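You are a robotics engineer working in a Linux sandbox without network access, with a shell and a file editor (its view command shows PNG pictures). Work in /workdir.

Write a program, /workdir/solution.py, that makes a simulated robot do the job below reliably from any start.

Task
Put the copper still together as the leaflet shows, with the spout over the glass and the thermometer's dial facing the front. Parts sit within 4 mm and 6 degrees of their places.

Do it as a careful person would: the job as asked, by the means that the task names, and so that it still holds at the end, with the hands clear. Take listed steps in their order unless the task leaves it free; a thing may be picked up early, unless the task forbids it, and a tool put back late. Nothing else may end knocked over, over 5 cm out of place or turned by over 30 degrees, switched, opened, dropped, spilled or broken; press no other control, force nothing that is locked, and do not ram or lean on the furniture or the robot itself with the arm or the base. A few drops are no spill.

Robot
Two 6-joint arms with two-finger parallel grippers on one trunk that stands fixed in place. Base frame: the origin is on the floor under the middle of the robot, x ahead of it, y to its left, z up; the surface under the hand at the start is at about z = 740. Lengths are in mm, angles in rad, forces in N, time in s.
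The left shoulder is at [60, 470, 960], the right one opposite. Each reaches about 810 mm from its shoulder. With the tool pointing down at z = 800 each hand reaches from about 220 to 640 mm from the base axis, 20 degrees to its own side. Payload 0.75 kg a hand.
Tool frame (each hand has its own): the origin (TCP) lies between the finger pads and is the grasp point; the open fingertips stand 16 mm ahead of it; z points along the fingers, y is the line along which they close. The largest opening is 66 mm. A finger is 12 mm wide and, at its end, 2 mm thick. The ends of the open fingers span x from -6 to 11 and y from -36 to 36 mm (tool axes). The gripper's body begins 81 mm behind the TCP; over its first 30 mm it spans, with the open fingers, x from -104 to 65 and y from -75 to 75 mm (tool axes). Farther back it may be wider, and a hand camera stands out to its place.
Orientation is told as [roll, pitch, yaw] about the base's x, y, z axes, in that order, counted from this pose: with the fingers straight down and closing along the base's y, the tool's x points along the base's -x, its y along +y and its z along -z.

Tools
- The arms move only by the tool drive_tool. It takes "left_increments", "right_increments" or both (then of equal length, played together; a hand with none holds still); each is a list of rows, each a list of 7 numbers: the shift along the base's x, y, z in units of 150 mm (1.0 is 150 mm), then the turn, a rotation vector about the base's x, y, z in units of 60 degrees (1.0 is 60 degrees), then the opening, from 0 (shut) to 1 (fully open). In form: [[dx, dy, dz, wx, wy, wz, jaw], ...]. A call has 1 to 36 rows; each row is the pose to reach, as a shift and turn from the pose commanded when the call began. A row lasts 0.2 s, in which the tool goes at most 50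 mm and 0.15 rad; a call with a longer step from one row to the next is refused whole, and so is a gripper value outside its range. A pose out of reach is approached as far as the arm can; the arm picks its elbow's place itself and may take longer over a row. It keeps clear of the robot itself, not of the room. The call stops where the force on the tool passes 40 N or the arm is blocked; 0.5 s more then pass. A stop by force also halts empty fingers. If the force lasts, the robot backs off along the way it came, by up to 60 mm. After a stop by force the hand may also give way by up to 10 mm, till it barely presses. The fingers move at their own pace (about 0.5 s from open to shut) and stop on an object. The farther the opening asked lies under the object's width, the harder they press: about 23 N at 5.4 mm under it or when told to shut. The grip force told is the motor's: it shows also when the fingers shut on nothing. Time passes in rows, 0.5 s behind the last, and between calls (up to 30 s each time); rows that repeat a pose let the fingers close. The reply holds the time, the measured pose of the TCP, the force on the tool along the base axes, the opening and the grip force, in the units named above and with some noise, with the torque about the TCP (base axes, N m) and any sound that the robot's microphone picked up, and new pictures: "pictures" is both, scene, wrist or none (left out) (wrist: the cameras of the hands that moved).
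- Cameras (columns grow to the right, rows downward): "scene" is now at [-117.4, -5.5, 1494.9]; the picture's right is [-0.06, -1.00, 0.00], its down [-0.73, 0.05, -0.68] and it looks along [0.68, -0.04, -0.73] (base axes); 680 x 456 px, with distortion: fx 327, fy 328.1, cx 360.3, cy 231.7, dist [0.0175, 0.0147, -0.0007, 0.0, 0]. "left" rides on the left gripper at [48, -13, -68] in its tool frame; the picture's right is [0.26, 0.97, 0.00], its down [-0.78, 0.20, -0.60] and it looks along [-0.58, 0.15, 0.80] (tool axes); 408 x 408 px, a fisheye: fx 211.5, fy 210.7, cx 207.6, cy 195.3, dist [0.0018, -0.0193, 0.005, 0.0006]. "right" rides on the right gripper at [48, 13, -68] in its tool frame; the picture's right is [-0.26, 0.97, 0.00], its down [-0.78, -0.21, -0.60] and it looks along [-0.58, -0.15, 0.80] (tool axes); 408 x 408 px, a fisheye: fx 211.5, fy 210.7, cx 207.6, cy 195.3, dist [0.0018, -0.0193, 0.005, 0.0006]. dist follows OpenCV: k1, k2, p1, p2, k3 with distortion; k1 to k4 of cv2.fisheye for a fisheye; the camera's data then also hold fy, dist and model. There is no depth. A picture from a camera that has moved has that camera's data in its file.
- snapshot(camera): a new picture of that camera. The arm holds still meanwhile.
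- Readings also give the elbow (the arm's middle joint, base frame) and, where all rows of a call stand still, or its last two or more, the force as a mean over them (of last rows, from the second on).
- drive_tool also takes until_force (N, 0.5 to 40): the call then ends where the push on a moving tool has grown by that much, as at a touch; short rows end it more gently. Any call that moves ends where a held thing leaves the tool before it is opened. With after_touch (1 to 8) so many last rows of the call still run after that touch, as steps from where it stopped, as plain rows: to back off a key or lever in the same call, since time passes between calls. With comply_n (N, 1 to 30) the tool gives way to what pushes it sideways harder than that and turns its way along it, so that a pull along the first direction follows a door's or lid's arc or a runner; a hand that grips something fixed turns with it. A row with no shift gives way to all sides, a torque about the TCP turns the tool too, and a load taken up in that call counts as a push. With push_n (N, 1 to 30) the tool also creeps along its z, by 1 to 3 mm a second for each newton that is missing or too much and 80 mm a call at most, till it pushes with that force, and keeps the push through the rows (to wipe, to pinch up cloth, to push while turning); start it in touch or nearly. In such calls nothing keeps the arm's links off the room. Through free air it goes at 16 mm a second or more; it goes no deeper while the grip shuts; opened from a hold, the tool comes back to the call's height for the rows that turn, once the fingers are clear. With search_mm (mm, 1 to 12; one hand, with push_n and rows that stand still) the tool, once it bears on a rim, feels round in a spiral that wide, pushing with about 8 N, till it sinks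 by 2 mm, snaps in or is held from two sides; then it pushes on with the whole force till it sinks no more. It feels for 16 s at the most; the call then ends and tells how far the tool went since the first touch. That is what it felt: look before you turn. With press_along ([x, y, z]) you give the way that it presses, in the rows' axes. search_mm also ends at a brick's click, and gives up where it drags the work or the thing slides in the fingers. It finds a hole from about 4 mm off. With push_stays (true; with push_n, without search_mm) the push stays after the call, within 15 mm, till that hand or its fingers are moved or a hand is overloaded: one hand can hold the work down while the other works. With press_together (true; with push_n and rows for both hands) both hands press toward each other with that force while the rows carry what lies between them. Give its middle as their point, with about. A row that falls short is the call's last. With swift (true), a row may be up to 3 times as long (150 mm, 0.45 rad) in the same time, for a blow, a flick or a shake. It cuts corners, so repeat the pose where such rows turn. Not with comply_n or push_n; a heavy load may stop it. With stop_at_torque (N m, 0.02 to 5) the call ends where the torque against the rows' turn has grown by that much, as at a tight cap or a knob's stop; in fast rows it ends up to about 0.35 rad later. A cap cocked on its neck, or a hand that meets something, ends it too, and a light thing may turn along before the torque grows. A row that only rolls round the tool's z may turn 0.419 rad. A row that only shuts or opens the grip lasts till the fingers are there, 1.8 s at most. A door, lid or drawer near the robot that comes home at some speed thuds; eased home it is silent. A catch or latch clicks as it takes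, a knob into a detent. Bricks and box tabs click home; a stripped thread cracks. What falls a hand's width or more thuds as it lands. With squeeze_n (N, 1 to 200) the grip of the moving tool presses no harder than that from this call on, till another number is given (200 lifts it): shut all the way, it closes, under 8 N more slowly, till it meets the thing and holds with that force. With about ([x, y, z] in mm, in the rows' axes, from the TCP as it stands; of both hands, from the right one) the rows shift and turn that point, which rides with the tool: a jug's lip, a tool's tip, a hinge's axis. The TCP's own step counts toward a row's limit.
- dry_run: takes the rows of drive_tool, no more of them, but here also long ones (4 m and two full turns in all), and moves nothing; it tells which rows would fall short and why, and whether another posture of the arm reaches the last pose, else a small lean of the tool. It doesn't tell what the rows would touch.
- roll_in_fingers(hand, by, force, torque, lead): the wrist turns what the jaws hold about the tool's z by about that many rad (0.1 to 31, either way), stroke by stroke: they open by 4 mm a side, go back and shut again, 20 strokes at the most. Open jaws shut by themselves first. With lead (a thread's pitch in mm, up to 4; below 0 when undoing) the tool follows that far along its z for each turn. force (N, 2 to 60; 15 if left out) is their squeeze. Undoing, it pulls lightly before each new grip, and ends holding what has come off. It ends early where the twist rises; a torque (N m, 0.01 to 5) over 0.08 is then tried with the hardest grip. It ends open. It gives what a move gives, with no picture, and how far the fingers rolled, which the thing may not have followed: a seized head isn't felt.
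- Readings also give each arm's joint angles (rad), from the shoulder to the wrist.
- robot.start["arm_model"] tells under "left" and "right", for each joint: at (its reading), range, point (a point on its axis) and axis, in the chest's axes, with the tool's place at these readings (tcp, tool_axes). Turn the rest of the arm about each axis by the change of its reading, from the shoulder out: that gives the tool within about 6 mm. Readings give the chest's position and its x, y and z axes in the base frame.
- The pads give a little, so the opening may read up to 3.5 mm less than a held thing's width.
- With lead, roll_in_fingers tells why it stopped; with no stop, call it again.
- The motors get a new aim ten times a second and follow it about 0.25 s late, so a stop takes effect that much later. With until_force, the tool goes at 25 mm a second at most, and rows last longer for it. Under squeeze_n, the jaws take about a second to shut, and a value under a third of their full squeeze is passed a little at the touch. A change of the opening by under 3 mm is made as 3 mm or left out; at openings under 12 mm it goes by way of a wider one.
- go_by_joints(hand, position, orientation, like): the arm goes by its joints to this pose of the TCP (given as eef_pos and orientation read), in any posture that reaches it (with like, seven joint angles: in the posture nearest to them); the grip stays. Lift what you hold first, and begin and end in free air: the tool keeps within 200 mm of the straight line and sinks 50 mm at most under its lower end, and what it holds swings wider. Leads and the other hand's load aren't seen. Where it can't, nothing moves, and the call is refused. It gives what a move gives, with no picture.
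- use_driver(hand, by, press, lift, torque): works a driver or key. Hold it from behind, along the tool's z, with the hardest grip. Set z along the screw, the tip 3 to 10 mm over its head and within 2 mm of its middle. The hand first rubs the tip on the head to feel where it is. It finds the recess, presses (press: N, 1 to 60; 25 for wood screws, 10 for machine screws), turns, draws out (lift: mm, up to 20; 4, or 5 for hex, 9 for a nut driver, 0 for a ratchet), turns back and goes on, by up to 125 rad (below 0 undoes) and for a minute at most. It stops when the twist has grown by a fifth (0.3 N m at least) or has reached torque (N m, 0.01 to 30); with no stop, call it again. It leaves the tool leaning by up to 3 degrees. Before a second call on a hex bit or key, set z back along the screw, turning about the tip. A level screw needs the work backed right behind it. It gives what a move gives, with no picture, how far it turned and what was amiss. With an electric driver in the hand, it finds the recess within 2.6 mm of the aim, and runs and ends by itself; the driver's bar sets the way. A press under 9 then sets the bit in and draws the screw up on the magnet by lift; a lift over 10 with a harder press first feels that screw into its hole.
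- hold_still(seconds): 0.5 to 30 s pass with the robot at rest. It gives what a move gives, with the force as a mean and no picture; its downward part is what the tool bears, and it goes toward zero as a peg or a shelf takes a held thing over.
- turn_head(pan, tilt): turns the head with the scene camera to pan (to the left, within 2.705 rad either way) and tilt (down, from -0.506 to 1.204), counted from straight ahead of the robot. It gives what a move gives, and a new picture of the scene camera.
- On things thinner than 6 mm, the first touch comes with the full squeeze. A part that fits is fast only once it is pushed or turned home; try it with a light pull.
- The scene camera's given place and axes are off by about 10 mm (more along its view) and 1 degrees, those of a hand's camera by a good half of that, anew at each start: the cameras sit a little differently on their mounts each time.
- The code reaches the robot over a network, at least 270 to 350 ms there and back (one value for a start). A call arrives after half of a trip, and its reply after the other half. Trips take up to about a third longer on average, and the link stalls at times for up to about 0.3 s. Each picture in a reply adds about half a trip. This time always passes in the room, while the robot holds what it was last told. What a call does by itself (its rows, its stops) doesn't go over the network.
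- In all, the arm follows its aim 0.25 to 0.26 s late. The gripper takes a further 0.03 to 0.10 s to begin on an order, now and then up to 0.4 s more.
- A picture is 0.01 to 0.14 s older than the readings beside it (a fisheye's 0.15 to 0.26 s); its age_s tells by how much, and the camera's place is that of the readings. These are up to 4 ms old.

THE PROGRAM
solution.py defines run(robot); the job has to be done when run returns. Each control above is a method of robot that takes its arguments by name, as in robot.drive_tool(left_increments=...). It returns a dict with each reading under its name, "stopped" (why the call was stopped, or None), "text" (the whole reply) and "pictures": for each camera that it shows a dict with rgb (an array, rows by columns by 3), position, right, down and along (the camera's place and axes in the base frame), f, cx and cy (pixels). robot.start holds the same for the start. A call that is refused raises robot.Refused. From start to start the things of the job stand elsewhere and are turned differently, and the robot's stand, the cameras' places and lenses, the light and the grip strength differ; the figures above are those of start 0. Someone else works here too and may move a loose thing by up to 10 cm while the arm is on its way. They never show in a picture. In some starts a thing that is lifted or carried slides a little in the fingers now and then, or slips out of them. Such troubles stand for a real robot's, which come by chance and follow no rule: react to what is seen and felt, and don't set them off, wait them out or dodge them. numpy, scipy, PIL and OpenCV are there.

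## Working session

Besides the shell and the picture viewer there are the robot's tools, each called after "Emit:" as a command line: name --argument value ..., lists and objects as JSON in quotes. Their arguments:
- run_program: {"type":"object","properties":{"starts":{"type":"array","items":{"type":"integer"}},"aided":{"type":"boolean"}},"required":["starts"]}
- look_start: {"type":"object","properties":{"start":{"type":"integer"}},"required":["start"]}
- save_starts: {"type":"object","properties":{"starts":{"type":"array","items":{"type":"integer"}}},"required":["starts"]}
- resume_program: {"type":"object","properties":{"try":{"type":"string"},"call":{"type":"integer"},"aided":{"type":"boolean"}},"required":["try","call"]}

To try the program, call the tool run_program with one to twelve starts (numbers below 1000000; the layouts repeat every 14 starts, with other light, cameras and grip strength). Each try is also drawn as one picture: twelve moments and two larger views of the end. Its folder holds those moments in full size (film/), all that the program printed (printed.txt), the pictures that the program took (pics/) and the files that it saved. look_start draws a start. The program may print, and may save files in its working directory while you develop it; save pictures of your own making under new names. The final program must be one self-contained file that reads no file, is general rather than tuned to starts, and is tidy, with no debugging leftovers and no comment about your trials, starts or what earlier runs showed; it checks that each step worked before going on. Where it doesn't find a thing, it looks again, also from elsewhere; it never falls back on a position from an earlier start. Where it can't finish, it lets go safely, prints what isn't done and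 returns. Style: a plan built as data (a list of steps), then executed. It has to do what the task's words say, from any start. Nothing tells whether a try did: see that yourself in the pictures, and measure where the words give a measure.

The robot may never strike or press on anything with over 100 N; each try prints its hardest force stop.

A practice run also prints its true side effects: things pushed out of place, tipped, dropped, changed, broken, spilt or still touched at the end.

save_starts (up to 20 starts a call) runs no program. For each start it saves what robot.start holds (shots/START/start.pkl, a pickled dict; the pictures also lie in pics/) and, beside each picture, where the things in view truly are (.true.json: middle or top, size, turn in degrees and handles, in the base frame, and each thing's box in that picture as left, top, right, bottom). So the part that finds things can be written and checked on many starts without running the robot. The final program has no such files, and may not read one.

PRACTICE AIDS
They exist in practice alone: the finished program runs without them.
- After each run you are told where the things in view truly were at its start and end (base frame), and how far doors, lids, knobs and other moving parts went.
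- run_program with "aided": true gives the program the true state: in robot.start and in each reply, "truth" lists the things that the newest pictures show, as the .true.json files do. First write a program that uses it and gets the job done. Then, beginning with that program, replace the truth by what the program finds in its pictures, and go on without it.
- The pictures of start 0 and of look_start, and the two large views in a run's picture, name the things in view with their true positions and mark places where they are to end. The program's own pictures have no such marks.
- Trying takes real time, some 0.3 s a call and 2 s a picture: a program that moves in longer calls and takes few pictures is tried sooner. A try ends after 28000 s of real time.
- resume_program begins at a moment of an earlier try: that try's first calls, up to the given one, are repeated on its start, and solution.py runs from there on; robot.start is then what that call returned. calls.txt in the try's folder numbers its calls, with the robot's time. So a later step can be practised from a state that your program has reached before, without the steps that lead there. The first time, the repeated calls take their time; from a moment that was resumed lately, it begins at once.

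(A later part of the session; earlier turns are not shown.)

```bash
cd /workdir/dev; cat g_find.py h_world.py
```

```text
# ---------------------------------------------------------------- searching the table

TABLE_DEPTH, TABLE_WIDTH = (235.0, 900.0), 1360
GRID_STEPS = np.stack(np.mgrid[-4:5, -4:5], -1).reshape(-1, 2)


def likelihood(tones, material):
    distance = np.sum(((tones - TONES[material]) / TONE_SPREADS[material]) ** 2, -1)
    return (1 + distance / 8) ** -5.5 / np.prod(TONE_SPREADS[material])


def table_tone(picture, camera, bodies):
    """The most common tone where the table should show bare."""
    x, y = np.mgrid[250:760:17, -560:561:20].reshape(2, -1)
    points = np.c_[x, y, np.full(len(x), TABLE_Z)]
    pixels = picture.project(carry(inverse(camera), points))
    bare = picture.inside(pixels, 8) & np.isinf(cast_all(bodies, camera[:3, 3], unit(points - camera[:3, 3]))[0])
    tones = tone(picture.sample(pixels[bare]) if bare.sum() > 20 else picture.rgb[::12, ::12].reshape(-1, 3))
    tones = tones[tones[:, 0] > np.percentile(tones[:, 0], 90) - 1.5]
    return np.median(tones, 0)


def table_corners(picture, camera):
    """The low and the high corner of the table's top."""
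    strip = np.array([[350.0, -1000.0], [600.0, 1000.0]])
    bare = (Chart(picture, camera, [], strip, strip, TABLE_Z, 5).bare > 0.05).mean(0)
    low = strip[0, 1] + 5 * np.argmax(np.convolve(bare, np.ones(TABLE_WIDTH // 5), "valid"))
    return np.c_[TABLE_DEPTH, (low + 20, low + TABLE_WIDTH - 20)]


class Chart:
    """A picture laid flat on a level plane, with the odds for each material against what is known to be there."""

    def __init__(self, picture, camera, bodies, table, area, height, cell):
        self.eye, self.corner, self.height, self.cell = camera[:3, 3], area[0], height, cell
        x, y = np.meshgrid(*(np.arange(low, high, cell) for low, high in area.T), indexing="ij")
        pixels = picture.project(carry(inverse(camera), np.stack([x, y, np.full(x.shape, height)], -1)))
        self.tones = tone(picture.sample(pixels, cv2.GaussianBlur(picture.rgb, (0, 0), 0.6)))
        self.tones -= table_tone(picture, camera, bodies)
        self.bare = 0.85 * likelihood(self.tones, MATERIAL["table"]) + 0.15 * likelihood(self.tones, MATERIAL["shadow"])
        self.covered = np.zeros(x.shape, bool)
        for shape, place in bodies:
            mask = self.mask(carry(place, shape.faces))
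            materials = range(len(LOOKS)) if MATERIAL["paper"] in shape.paint else np.unique(shape.paint)
            self.bare[mask] += 2 * sum(likelihood(self.tones[mask], material) for material in materials)
            self.covered |= mask
        (x0, y0), (x1, y1) = table
        top = np.array([[(x0, y0, TABLE_Z), (x1, y0, TABLE_Z), (x1, y1, TABLE_Z), (x0, y1, TABLE_Z)]])
        self.open = picture.inside(pixels) & self.mask(top)

    def cells(self, points):
        scale = (self.eye[2] - self.height) / np.maximum(self.eye[2] - points[..., 2:], 5)
        flat = self.eye[:2] + (points[..., :2] - self.eye[:2]) * scale
        return np.round((flat - self.corner) / self.cell).astype(int)

    def mask(self, faces):
        image = np.zeros(self.bare.shape, np.uint8)
        for face in self.cells(faces[np.any(faces[..., 2] < self.eye[2] - 5, 1)]):
            cv2.fillConvexPoly(image, face[:, ::-1].astype(np.int32), 1)
        return cv2.dilate(image, np.ones((3, 3))) > 0

    def odds(self, material):
        odds = np.log((likelihood(self.tones, material) + 0.012) / (self.bare + 0.012))
        return np.clip(odds, np.where(self.covered, -0.3, -1), 3) * self.open

    def stamp(self, part, place):
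        """The cells that a part covers and the material that shows in each."""
        points = carry(place, part.cloud)
        order = np.argsort(-points[:, 2])
        cells = self.cells(points[order])
        first = np.unique(cells @ [1 << 16, 1], return_index=True)[1]
        return cells[first], part.paint[order[first]]

    def spots(self, odds, radius, count, refuted):
        """Places where the odds gather in a patch of about that radius, but for those that are known to be wrong."""
        near, far = (cv2.GaussianBlur(np.clip(odds, -0.1, 3), (0, 0), k * radius / self.cell) for k in (0.45, 1.2))
        heat, found = near - 0.8 * far, []
        for i, j in self.cells(np.reshape(refuted, (-1, 3))):
            cv2.circle(heat, (int(j), int(i)), int(radius / self.cell), 0, -1)
        while len(found) < count and heat.max() > 0:
            i, j = np.unravel_index(np.argmax(heat), heat.shape)
            found.append(self.corner + self.cell * np.array([i, j]))
            cv2.circle(heat, (int(j), int(i)), int(1.2 * radius / self.cell), 0, -1)
        return found


class Search:
    """Scores poses of a part on the table by how well its colours fit a picture."""

    def __init__(self, picture, camera, bodies, table, part, area, height):
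        self.part, self.radius = part, part.shape.radius
        self.chart = Chart(picture, camera, bodies, table, area + [[-self.radius], [self.radius]],
                           height, np.clip(self.radius / 25, 1.5, 5.0))
        self.odds = np.zeros((len(LOOKS), *self.chart.open.shape), np.float32)
        for material in np.unique(part.paint):
            self.odds[material] = self.chart.odds(material)

    def slide(self, place, reach):
        """The best score and pose within about `reach` mm of a pose."""
        cells, paint = self.chart.stamp(self.part, place)
        steps = GRID_STEPS * round(reach / self.chart.cell / 4 + 0.49)
        some = slice(None, None, len(cells) // 400 + 1 if reach else 1)
        at = np.clip(cells[some] + steps[:None if reach else 1, None], 0, np.array(self.chart.open.shape) - 1)
        scores = self.odds[paint[some], at[..., 0], at[..., 1]].mean(1) * len(cells) * self.chart.cell ** 2
        return scores.max(), shifted(place, (*steps[np.argmax(scores)] * self.chart.cell, 0))

    def turns(self, place):
        upright = place[2, 2] > 0.95
        return np.arange(0, 360 / (self.part.symmetry if upright else 1), 12) * DEG

    def candidates(self, rests, count, refuted):
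        """Scores and poses, the best first, from the likeliest few spots."""
        found = []
        spots = self.chart.spots(self.odds[np.unique(self.part.paint)].max(0), self.radius, count, refuted)
        for spot, rest in itertools.product(spots, rests):
            places = [swivelled(rest, turn) for turn in self.turns(rest)]
            places = [shifted(place, (*(spot - carry(place, self.part.shape.centre)[:2]), 0)) for place in places]
            found += peaks([self.slide(self.slide(place, self.radius / 2)[1], self.chart.cell) for place in places])
        return sorted(found, key=lambda trial: -trial[0])

    def spins(self, place):
        """The best scores and poses when the part is turned on its spot."""
        return peaks([self.slide(swivelled(place, turn), 0) for turn in self.turns(place)])


def peaks(trials):
    scores = np.array([score for score, _ in trials])
    tops = np.flatnonzero((scores >= np.roll(scores, 1)) & (scores >= np.roll(scores, -1)))
    return [trials[k] for k in tops[np.argsort(-scores[tops])[:2]]]


# ---------------------------------------------------------------- what the robot knows

GOOD_SUPPORT, FIRM_SUPPORT, MOST_SURPRISE = 0.33, 0.45, 5.0
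ROUGH, SEEN, SURE = range(3)  # how well a part's pose is known
DIAL_MARKS = 0.03  # unevenness of the light on a face from which it counts as the dial
PERCHES = {"pipe": pose((-27.5, 0, 12)), "thermometer": pose((94, 0, 12))}  # in the holder


def on_table(part, place, shift, turn):
    """Covariance of a part's pose when it may lie anywhere near, but flat on the table."""
    spin = 0 if part.symmetry == ROUND and place[2, 2] > 0.99 else turn
    to_own = transfer(pose(rot=place[:3, :3].T))
    return to_own @ variance((shift, shift, 0.3), (0.2, 0.2, spin)) @ to_own.T


class World:
    """The arms, the cameras and the parts, with their poses kept up to date from pictures."""

    def __init__(self, robot):
        self.robot, self.frames = robot, Frames()
        self.arms = {hand: Arm(robot, hand) for hand in HANDS}
        self.mounts, self.synced, self.trust = {}, {}, {}
        self.table, self.picture, self.dial_odds, self.touched = None, None, 0.0, False
        self.frames.put("scene camera", None, np.eye(4), variance((8, 8, 12), 1.0))
        for hand, arm in self.arms.items():
            chain = [(f"{hand} stand", variance(6, 0.6))]
            chain += [(f"{hand} joint {k}", variance(0, 2.2 * np.eye(3)[axis])) for k, (_, axis) in enumerate(JOINTS)]
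            chain += [(f"{hand} flange", variance(3, 1.5)), (hand, SWAY), (f"{hand} camera", variance((4, 4, 5), 0.6))]
            for (name, cov), parent in zip(chain, [None] + [name for name, _ in chain]):
                self.frames.put(name, parent, np.eye(4), cov)
            self.mounts[hand] = inverse(arm.tool) @ Picture(robot.start["pictures"][hand]).told
            self.frames.given[f"{hand} stand"] = pose(SHOULDER[hand])
            self.frames.given[f"{hand} flange"] = pose(FINGERS_AT + (0, 0, WRIST_TO_TCP))
            self.frames.given[f"{hand} camera"] = pose(-FINGERS_AT) @ self.mounts[hand]
            self.synced[hand] = arm.joints
            self.sync(hand)

    def place(self, name):
        return self.frames.place(name)

    def parts(self):
        return [name for name in KIT if name in self.trust]

    def centre(self, name):
        return carry(self.place(name), KIT[name].shape.centre)

    def held(self, hand):
        return next((name for name in self.parts() if self.frames.parent[name] == hand), None)

    def sync(self, hand):
        joints = self.arms[hand].joints
        self.frames.fade(hand, np.exp(-np.abs(joints - self.synced[hand]).max() / 0.4), SWAY)
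        self.synced[hand] = joints
        for k, angle in enumerate(joints):
            self.frames.given[f"{hand} joint {k}"] = link(k, angle)

    def calibration(self, hand):
        """What lies before and behind the nominal arm, and the offsets of its joints."""
        own = self.frames.own
        before = self.place(f"{hand} stand") @ pose(-SHOULDER[hand])
        behind = pose(FINGERS_AT) @ own[f"{hand} flange"] @ own[hand]
        return before, behind, np.array([rot_log(own[f"{hand} joint {k}"][:3, :3]).sum() for k in range(6)])

    def joints_for(self, hand, grippers):
        before, behind, offsets = self.calibration(hand)
        return joints_for(hand, inverse(before) @ grippers @ inverse(behind)) - offsets

    def grippers_at(self, hand, path):
        before, behind, offsets = self.calibration(hand)
        return before @ tool_at(hand, path + offsets) @ behind

    def shape(self, name):
        return jaws(round(4 * self.arms[name].width) / 4) if name in HANDS else KIT[name].shape

    def bodies(self, eye, but=None):
        """The posed shapes that may show in a camera."""
        bodies = [(self.shape(name), self.place(name)) for name in (*self.parts(), *HANDS) if name != but]
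        return bodies + [(PLATFORM, np.eye(4))] + [(PALM, self.place(hand)) for hand in HANDS if eye != f"{hand} camera"]

    def obstacles(self, but=None):
        things = [(KIT[name].shape, self.place(name)) for name in self.parts() if name != but]
        return things + [(PLATFORM, np.eye(4))]

    def snapshot(self, camera):
        reply = self.robot.snapshot(camera=camera)
        picture = Picture(reply["pictures"][camera])
        picture.eye, picture.seen, picture.missed, self.picture = f"{camera} camera", set(), set(), picture
        if camera in HANDS:
            self.arms[camera].joints = joints_for(camera, picture.told @ inverse(self.mounts[camera]))
            self.sync(camera)
        else:
            self.frames.given[picture.eye] = picture.told
        dev_shot(self, picture, reply)  # DEV
        return picture

    def fit(self, picture, name, looseness=0.0, start=None):
        cov = self.frames.spread(name, picture.eye) + looseness
        others = self.bodies(picture.eye, name)
        return Fit(picture, self.place(picture.eye), self.shape(name), others, self.place(name), cov, start)

    def accept(self, picture, name, fit):
        dev_fit(self, picture, name, fit)  # DEV
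        self.frames.update(name, picture.eye, inverse(self.place(picture.eye)) @ fit.place, fit.weight, fit.pull)
        picture.seen.add(name)
        if name == "thermometer" and picture.fisheye:
            self.read_dial(picture)

    def track(self, picture, name, may_jump=False):
        """Corrects a pose from the picture, and notes in it whether the thing showed where it was expected."""
        fit = self.fit(picture, name)
        if may_jump:
            jump = variance(4, 6) if KIT[name].pinches else on_table(KIT[name], self.place(name), 5, 3)
            loose = self.fit(picture, name, jump)
            if loose.support > max(fit.support + 0.07, FIRM_SUPPORT) or fit.surprise > MOST_SURPRISE:
                note("      jump", name, f"{fit.support:.2f} {fit.surprise:.1f} -> {loose.support:.2f}", untwist(inverse(self.place(name)) @ loose.place) / (1, 1, 1, DEG, DEG, DEG))  # DEV
                self.frames.loosen(name, jump)
                fit = loose
        if fit.support > GOOD_SUPPORT and fit.surprise < MOST_SURPRISE:
            return self.accept(picture, name, fit)
        dev_miss(self, picture, name, fit)  # DEV
        if fit.count > 80 and name in KIT and picture.fisheye:
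            picture.missed.add(name)

    def swing(self, picture, name):
        """Looks for a held part that has swung round between the fingers."""
        hand = self.frames.parent[name]
        pinch, camera, others = self.place(hand) @ pose((0, 0, FINGERTIP - 6)), self.place(picture.eye), self.bodies(picture.eye, name)
        places = [pinch @ pose(rot=rot_y(a)) @ inverse(pinch) @ self.place(name) for a in np.arange(-108, 109, 12) * DEG]
        fit = max((Fit(picture, camera, KIT[name].shape, others, place, variance(5, 6)) for place in places),
                  key=lambda fit: fit.support * min(fit.count, 60))
        note("      swing", name, f"{fit.support:.2f}", untwist(inverse(self.place(name)) @ fit.place) / (1, 1, 1, DEG, DEG, DEG))  # DEV
        if fit.support > FIRM_SUPPORT:
            self.frames.put(name, hand, inverse(self.place(hand)) @ fit.place, variance(5, 6))
            self.accept(picture, name, fit)

    def perches(self, name, area):
        """Poses in which a part may stand or lie within the area."""
        rests = KIT[name].rests
        if name in PERCHES and "holder" in self.trust:
            perch = self.place("holder") @ PERCHES[name]
            if np.all((area[0] - 30 < perch[:2, 3]) & (perch[:2, 3] < area[1] + 30)):
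                return [*rests, shifted(rests[0], PERCHES[name][:3, 3] * UP)]
        return rests

    def borne(self, name, place):
        """Whether the table or the holder can bear a part in this pose."""
        lowest = carry(place, KIT[name].cloud)[:, 2].min()
        if "holder" not in self.trust or name not in PERCHES:
            return True
        off = np.abs(carry(inverse(self.place("holder")), place[:3, 3]))
        near = np.linalg.norm((self.place("holder") @ PERCHES[name] - place)[:2, 3]) < 22
        return near if lowest > TABLE_Z + 6 else off[0] > 117 or off[1] > 32

    def search(self, picture, name, area, rests, loose, refuted):
        """The likeliest pose of a part in the area: its merit, the pose before the fit, its covariance and the fit."""
        part, camera, others = KIT[name], self.place(picture.eye), self.bodies(picture.eye, name)
        search = Search(picture, camera, others, self.table, part, area, carry(rests[0], part.shape.centre)[2])
        found = [(score, place) for score, place in search.candidates(rests, 3 if loose else 6, refuted)
                 if loose or self.borne(name, place)]
        top = max([score for score, _ in found], default=0)

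        def examine(place):
            cov = variance(15, 12) if loose else on_table(part, place, 30, 15)
            self.frames.put("guess", None, place, cov)
            fit = Fit(picture, camera, part.shape, others, place, self.frames.spread("guess", picture.eye), place)
            merit = fit.support + (0.4 if picture.fisheye else 1.0) * search.slide(fit.place, 0)[0] / top
            dev_trial(name, merit, place, fit)  # DEV
            return merit, place, cov, fit

        trials = [examine(place) for score, place in found[:20 if loose else 10] if score > max(0.3 * top, 0)]
        if trials and part.symmetry != ROUND and part.pinches and not loose:
            _, place, _, fit = max(trials, key=lambda trial: trial[0])
            for _, spun in search.spins(fit.place):
                trials.append(examine(pose((*spun[:2, 3], place[2, 3]), rot_z(heading(spun @ inverse(place))) @ place[:3, :3])))
        return max(trials, key=lambda trial: trial[0], default=None)

    def find(self, picture, name, centre=None, reach=0.0, refuted=()):
        """Searches the table, or the area round `centre`, for a part and tracks it; tells whether it showed."""
        part, area = KIT[name], self.table if centre is None else centre[:2] + np.array([[-reach], [reach]])
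        aloft = centre is not None and centre[2] > TABLE_Z + 75 and self.touched
        best = None if aloft else self.search(picture, name, area, self.perches(name, area), False, refuted)
        if self.touched and part.pinches and (best is None or best[3].support < 0.8):
            rests = [shifted(rest, UP * (centre[2] - carry(rest, part.shape.centre)[2] if aloft else 6)) for rest in part.tumbles]
            other = self.search(picture, name, area, rests, True, refuted)
            if best is None or other and other[3].support > best[3].support + 0.06:
                best = other
        if best is None or best[3].support < (FIRM_SUPPORT if picture.fisheye else GOOD_SUPPORT / 3):
            return False
        _, place, cov, fit = best
        again = name in self.trust and self.fit(picture, name, start=part.likest(fit.place, self.place(name)))
        if not (again and again.surprise < MOST_SURPRISE and again.support > fit.support - 0.04):
            self.forget(name)
            self.frames.put(name, None, place, cov)
            self.accept(picture, name, fit)
        elif name not in picture.seen:
            self.accept(picture, name, again)
        self.trust[name] = max(self.trust.get(name, ROUGH), SEEN if picture.fisheye else ROUGH)
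        return True

    def settled(self, name):
        """Whether it is known which way a part is turned."""
        turns = np.diag(self.frames.spread(name, self.picture.eye))[3:5 if KIT[name].symmetry == ROUND else 6]
        return turns.max() < (4 * DEG) ** 2 and (name != "thermometer" or self.dial_odds > 1)

    def doubt(self, *names):
        for name in names:
            self.trust[name] = min(self.trust[name], SEEN)

    def doubt_near(self, point, reach):
        self.doubt(*(name for name in self.parts() if name != "leaflet" and self.frames.parent[name] not in HANDS
                     and np.linalg.norm((self.centre(name) - point)[:2]) < reach + KIT[name].shape.radius))

    def forget(self, name):
        self.trust.pop(name, None)
        if name == "thermometer":
            self.dial_odds = 0.0

    def drop(self, name):
        """Reckons with a part having fallen from where it was last known to be."""
        below = self.centre(name) * (1, 1, 0)
        self.forget(name)
        self.frames.put(name, None, shifted(KIT[name].rests[0], below), variance(100, 90))
        self.trust[name] = ROUGH
        self.doubt_near(below, 120)

    def jostle(self, *names):
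        """Allows for these things having shifted a little at a touch."""
        for name in set(names):
            self.frames.loosen(name, variance(0.3, 0.3) if KIT[name].pinches else on_table(KIT[name], self.place(name), 0.5, 0.2) / 2)

    def read_dial(self, picture):
        """Tells the thermometer's dial from its plain back by the marks on it, and turns the estimate to suit."""
        camera, place = self.place(picture.eye), self.place("thermometer")
        eye = carry(inverse(place), camera[:3, 3])
        x, z = np.mgrid[-13:13.1, -13:13.1].reshape(2, -1)
        face = np.c_[x, np.full(len(x), 5.8 * np.sign(eye[1])), z][np.hypot(x, z) < 13.2]
        pixels, rays = picture.project(carry(inverse(camera) @ place, face)), carry(place, face) - camera[:3, 3]
        depth = cast_all(self.bodies(picture.eye, "thermometer"), camera[:3, 3], unit(rays))[0]
        shown = picture.inside(pixels) & (depth > np.linalg.norm(rays, axis=1))
        size = shown.mean() * abs(unit(eye)[1]) * (150 / np.linalg.norm(eye)) ** 2
        if shown.mean() < 0.9 or abs(unit(eye)[1]) < 0.35 or size < 0.25:
            return
        light = np.log(picture.sample(pixels[shown])[:, 1] + 14)
        trend = np.c_[face[shown], face[shown] ** 2]
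        marks = np.std(light - trend @ np.linalg.lstsq(trend, light, rcond=None)[0])
        self.dial_odds += np.clip(2 * np.log(marks / DIAL_MARKS), -1.5, 1.5) * -np.sign(eye[1])
        note(f"      dial marks {marks:.3f} size {size:.2f} side {np.sign(eye[1])} odds {self.dial_odds:.1f}", dev_side(self, picture))  # DEV
        if self.dial_odds < 0:
            self.frames.respin("thermometer", pose(rot=rot_z(np.pi)))
            self.dial_odds *= -1

    def prominence(self, picture, name):
        """How large a part shows in a picture, roughly."""
        points = carry(self.frames.between(name, picture.eye), KIT[name].coarse)
        shown = picture.inside(picture.project(points), 12).mean()
        return shown, np.sqrt(shown) * KIT[name].shape.radius / np.linalg.norm(points, axis=1).mean()

    def look(self, hand, *focus):
        """Takes a picture with a hand's camera and corrects all that shows in it; returns the names of those things."""
        picture, held = self.snapshot(hand), self.held(hand)
        if held:
            self.frames.loosen(held, variance(0.3, 0.4))
            self.track(picture, held, True)
            if held not in picture.seen:
                self.swing(picture, held)
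        else:
            self.track(picture, hand)
        sizes = {name: self.prominence(picture, name) for name in self.parts() if name not in ("leaflet", held)}
        for name in sorted(sizes, key=lambda name: -sizes[name][1]):
            shown, size = sizes[name]
            if self.trust[name] > ROUGH and (size > 0.09 or name in focus):
                self.track(picture, name, name in focus)
                if name in picture.missed and (shown > 0.9 or name in focus):
                    self.doubt(name)
            elif not self.touched and name not in focus and shown > (0.85 if KIT[name].pinches else 0.55) and size > 0.12:
                self.find(picture, name, self.centre(name), 60)
        dev_looked(self, picture, picture.seen, focus)  # DEV
        return picture.seen

    def overview(self, names, refuted=()):
        """Roughly places these parts from a picture of the whole table; returns those that showed."""
        picture = self.snapshot("scene")
        if self.table is None:
            self.table = table_corners(picture, self.place(picture.eye))
        for name in self.parts():
            if self.trust[name] == SURE and self.frames.parent[name] not in HANDS:
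                self.track(picture, name)
        found = [name for name in names if self.find(picture, name, refuted=refuted)]
        dev_looked(self, picture, picture.seen, list(names))  # DEV
        return found
```

```bash
cd /workdir/dev; cat i_plan.py
```

```text
# ---------------------------------------------------------------- planning

APPROACH, HOVER = 35.0, 25.0  # free way behind a grip, and over a part's entry into its place
REGRIP_COST = 3.5
CLEARANCE, LOW_CARRY, SAFE_HEIGHT = 30.0, 35.0, 135.0  # on the way: from things; a load and an empty hand over the table


class Station:
    """A place for a part: a pose in the frame `parent`, shifted so that its mates meet.
    A mate is a point of the part, another part and the point on that one. `entry` is how deep the part sinks in."""

    def __init__(self, parent, local, entry=0.0, mates=(), cost=0.0):
        self.parent, self.local, self.entry, self.mates, self.cost = parent, local, entry, mates, cost

    def turned(self, angle, cost=0.0):
        return Station(self.parent, self.local @ pose(rot=rot_z(angle)), self.entry, self.mates, cost)

    def place(self, world):
        place = world.place(self.parent) @ self.local
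        if not self.mates:
            return place
        own = np.array([point for point, _, _ in self.mates], float)
        theirs = np.array([carry(world.place(other), point) for _, other, point in self.mates])
        if len(own) == 2:
            turn = Rotation.align_vectors([theirs[1] - theirs[0]], [place[:3, :3] @ (own[1] - own[0])])[0]
            place = pose(place[:3, 3], turn.as_matrix() @ place[:3, :3])
        return shifted(place, np.mean(theirs - carry(place, own), 0))


def room_at(points, pad, obstacles):
    """The least free room round each set of points."""
    room = np.minimum((points[..., 2] - TABLE_Z - pad).min(-1) * 2, FAR)
    low, high = points.min(-2) - np.max(pad), points.max(-2) + np.max(pad)
    for shape, place in obstacles:
        corners = carry(place, shape.faces.reshape(-1, 3))
        near = np.all((low < corners.max(0) + FAR) & (high > corners.min(0) - FAR), -1)
        if near.any():
            room[near] = np.minimum(room[near], (shape.distance(carry(inverse(place), points[near])) - pad).min(-1))
    return room


def arm_room(hand, joints, clouds, pad, obstacles):
    return np.minimum(room_at(clouds, pad, obstacles), room_at(limbs_at(hand, joints), LIMB_RADIUS, obstacles))


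def pose_costs(world, hand, grippers, openings, obstacles, moves=(), margin=2.5):
    """How awkward each gripper pose is; the arm also has to reach the poses that `moves` make of them."""
    tilt = np.arccos(np.clip(-grippers[:, 2, 2], -1, 1))
    costs = np.full(len(grippers), np.inf)
    some = np.flatnonzero(tilt < (85 - 2 * margin) * DEG)
    joints = np.array([world.joints_for(hand, poses) for poses in (grippers[some], *(move(grippers[some]) for move in moves))])
    costs[some] = (tilt[some] / (50 * DEG)) ** 2 + strain(joints, margin / 100).max(0)
    costs[some[np.ptp(joints, axis=0).max(-1) > 1]] = np.inf
    for opening in np.unique(openings):
        chosen = np.isfinite(costs[some]) & (openings[some] == opening)
        points, pad = gripper_points(opening)
        room = arm_room(hand, joints[0, chosen], carry_all(grippers[some[chosen]], points), pad, obstacles)
        costs[some[chosen]] += np.where(room > margin, 2 * np.maximum(1 - room / 16, 0) ** 2, np.inf)
    return costs


def backed(grippers, by=APPROACH):
    return grippers @ pose((0, 0, -by))


class Moves:
    """The cheapest way to bring a part to one of its goals, setting it down for a new grip where that helps."""

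    def __init__(self, world, name, goals, stopovers):
        self.world, self.name, self.goals, self.stopovers = world, name, goals, stopovers
        self.obstacles = world.obstacles(name)
        self.grips, self.widths, self.drawbacks, self.blind = KIT[name].grips

    def costs(self, hand, grippers, openings, entry, margin=2.5):
        return pose_costs(self.world, hand, grippers, openings, self.obstacles,
                          (backed, lambda poses: shifted(poses, (0, 0, entry + HOVER))), margin)

    def grip_costs(self, place, slack, entry):
        return np.array([self.costs(hand, place @ self.grips, opening_for(self.widths, slack), entry) for hand in HANDS])

    def station_costs(self, stations):
        costs = [self.grip_costs(station.place(self.world), LEAVING, station.entry) + 3 * self.blind * (station.entry > 0)
                 for station in stations]
        return np.reshape(costs, (-1, len(HANDS), len(self.grips)))

    def direct(self):
        """What it costs to end the move, for each hand and grip."""
        return self.station_costs(self.goals).min(0, initial=np.inf)

    def detours(self):
        """The stopovers, the cost of going on from each, and the cost of each hand and grip when they may be used."""
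        stations, onward = self.stopovers(), self.direct
        costs = self.station_costs(stations)
        for _ in range(4):
            values = (costs + onward + self.drawbacks).min((1, 2)) + REGRIP_COST + [station.cost for station in stations]
            onward = np.minimum(onward, (costs + values[:, None, None]).min(0, initial=np.inf))
        return stations, values, onward

    def first_grip(self):
        """The hand, its grip, the part's width there and how far the fingers turn the part; None if there is no way."""
        place = self.world.place(self.name)
        swivels = KIT[self.name].swivels if self.world.frames.parent[self.name] is None else [0.0]
        start = np.array([self.grip_costs(swivelled(place, a), TAKING, 12.0) + 25 * a * a + self.drawbacks for a in swivels])
        totals = start + self.direct
        if totals.min() > REGRIP_COST + 1.5:
            totals = start + self.detours[2]
        swivel, hand, index = np.unravel_index(np.argmin(totals), totals.shape)
        note(f"  plan {self.name}: {HANDS[hand]} cost {totals.min():.1f} (direct {(start + self.direct).min():.1f}) width {self.widths[index]} swivel {swivels[swivel] / DEG:.0f} tilt {np.arccos(-(place @ self.grips[index])[2, 2]) / DEG:.0f}")  # DEV
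        return (HANDS[hand], self.grips[index], self.widths[index], swivels[swivel]) if np.isfinite(totals.min()) else None

    def destination(self, hand):
        """Where to take the part, now that the hand holds it; None if this grip fits nowhere."""
        grip, opening = self.world.frames.between(hand, self.name), opening_for([self.world.arms[hand].width], LEAVING)

        def costs(stations):
            return np.array([self.costs(hand, (station.place(self.world) @ grip)[None], opening, station.entry, 0.0)[0]
                             for station in stations])

        stations, totals = self.goals, costs(self.goals)
        if totals.min(initial=np.inf) > REGRIP_COST + 1.5:
            extra, values, _ = self.detours
            stations, totals = stations + extra, np.r_[totals, costs(extra) + np.minimum(values, 50)]
        return stations[np.argmin(totals)] if np.isfinite(totals.min(initial=np.inf)) else None


def free_spots(world, name):
    """Points on the table with room for the part, first those that both hands reach best."""
    part = KIT[name]
    spots = np.array([(x, y, TABLE_Z) for x in range(280, 601, 20) for y in range(-400, 401, 20)])
    reach = np.linalg.norm(part.cloud - part.shape.centre, axis=1).max() + 10
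    disc = np.array([around(a, r, z) for a in np.arange(16) * np.pi / 8 for r in (0.3 * reach, 0.65 * reach, reach)
                     for z in (20, 50)])
    spots = spots[room_at(spots[:, None] + disc, 0, world.obstacles(name)) > 15]
    return spots[np.argsort(np.max([np.linalg.norm(spots - SHOULDER[hand], axis=1) for hand in HANDS], 0))]


def table_stations(world, name, rests, count=8):
    """Free places on the table, well spread, with the part turned every way."""
    part, chosen, stations = KIT[name], [], []
    for spot in free_spots(world, name):
        if len(chosen) < count and all(np.linalg.norm(spot - other) > 90 for other in chosen):
            chosen.append(spot)
    for spot, rest in itertools.product(chosen, rests):
        upright = rest[2, 2] > 0.99
        for turn in np.arange(0, 360 / (part.symmetry if upright else 1), 30) * DEG:
            place = pose(rot=rot_z(turn)) @ rest
            stations.append(Station(None, shifted(place, (*(spot - carry(place, part.shape.centre))[:2], 0))))
    return stations


def drawn_in(world, hand, grippers):
    """Joint angles for these poses, each drawn in toward the shoulder as far as it must be."""
    wrist = grippers[..., :3, 3] - WRIST_TO_TCP * grippers[..., :3, 2] - SHOULDER[hand]
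    excess = np.linalg.norm(wrist[..., :2], axis=-1) - np.sqrt(np.maximum(590 ** 2 - wrist[..., 2] ** 2, 0))
    grippers = grippers.copy()
    grippers[..., :2, 3] -= unit(wrist[..., :2]) * np.maximum(excess, 0)[..., None]
    return world.joints_for(hand, grippers)


def route(world, hand, goal):
    """A joint path to the goal that passes over everything, with a load as low as it can; None if there is none."""
    arm, held = world.arms[hand], world.held(hand)
    points, pad = gripper_points(float(round(arm.width)))
    if held:
        load = carry(world.frames.between(held, hand), KIT[held].coarse)
        points, pad = np.r_[points, load], np.r_[pad, np.full(len(load), 2.0)]

    def rooms(joints):
        return arm_room(hand, joints, carry_all(world.grippers_at(hand, joints), points), pad, world.obstacles(held))

    legs = int(np.abs(goal - arm.joints) @ (4, 3, 3, 1.3, 1.3, 0.6)) + 1
    line = np.linspace(arm.joints, goal, 3 * legs + 1)
    grippers = world.grippers_at(hand, line)
    clouds, level = carry_all(grippers, points), grippers[:, 2, 3]
    along = np.r_[0, np.cumsum(np.linalg.norm(np.diff(clouds[..., :2], axis=0), axis=2).max(1))]
    away = np.array([along, along[-1] - along])
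    wanted = np.minimum((rooms(line[[0, -1]])[:, None] + 0.25 * away).min(0), CLEARANCE) - 1

    def at_heights(heights):
        places = np.repeat(grippers[:, None], heights.shape[1], 1)
        places[..., 2, 3] = heights
        joints = line[:, None] + wrap(drawn_in(world, hand, places) - line[:, None])
        return np.clip(joints, JOINT_LOW, JOINT_HIGH), np.isinf(strain(joints))

    floor = level + TABLE_Z + (LOW_CARRY if held else SAFE_HEIGHT) - clouds[..., 2].min(1)
    floor = np.minimum(floor, (level[[0, -1], None] + away).min(0))
    floor = floor if held else np.maximum(floor, level)
    floor[[0, -1]] = level[[0, -1]]
    heights = floor[:, None] + np.arange(0, 380, 20)
    joints, beyond = at_heights(heights)
    room = rooms(joints.reshape(-1, 6)).reshape(heights.shape)
    tight = (room < wanted[:, None]) | (beyond & (heights < level[:, None]))
    need = np.max(np.where(tight, heights + 20, floor[:, None]), 1)
    if np.any(room[:, -1] < 4) or np.any(room[-1, heights[-1] < need[-2:].max()] < min(3, wanted[-1])):
        return None
    rises = np.r_[0, [need[k:k + 4].max() for k in range(0, 3 * legs, 3)], 0]
    return [*at_heights(np.repeat(np.maximum(rises[:-1], rises[1:]), 3)[:len(line), None])[0][::3, 0], goal]


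VIEWS = np.array([place for place, *_ in bar_pinches((0, 0, 0), UP, 0, FINGERTIP) if place[2, 2] < -0.5])


def viewpoint(world, point, distance, floor, tried=(), facing=None):
    """A hand and its pose, that high over the table, for a look at the point from a new side or at a face with that normal."""
    options = []
    for hand, more in itertools.product(HANDS, (0, 40, 90, 160)):
        grippers = shifted(backed(VIEWS, distance + more), point)
        costs = pose_costs(world, hand, grippers, np.full(len(VIEWS), MAX_OPENING), world.obstacles(), margin=12) + more / 80
        costs[grippers[:, 2, 3] < TABLE_Z + floor] = np.inf
        sights = unit(carry_all(grippers, LENS_AT[None])[:, 0] - point)
        for eye in tried:
            costs += 3 * np.exp((sights @ unit(eye - point) - 1) / 0.12)
        if facing is not None:
            costs += 8 * np.maximum(0.65 - np.abs(sights @ facing), 0)
        costs += 0.15 * np.abs(world.joints_for(hand, grippers) - world.arms[hand].joints).sum(1)
        options.append((costs.min(), hand, grippers[np.argmin(costs)]))
    cost, hand, gripper = min(options, key=lambda option: option[0])
    return (hand, gripper) if np.isfinite(cost) else None
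```

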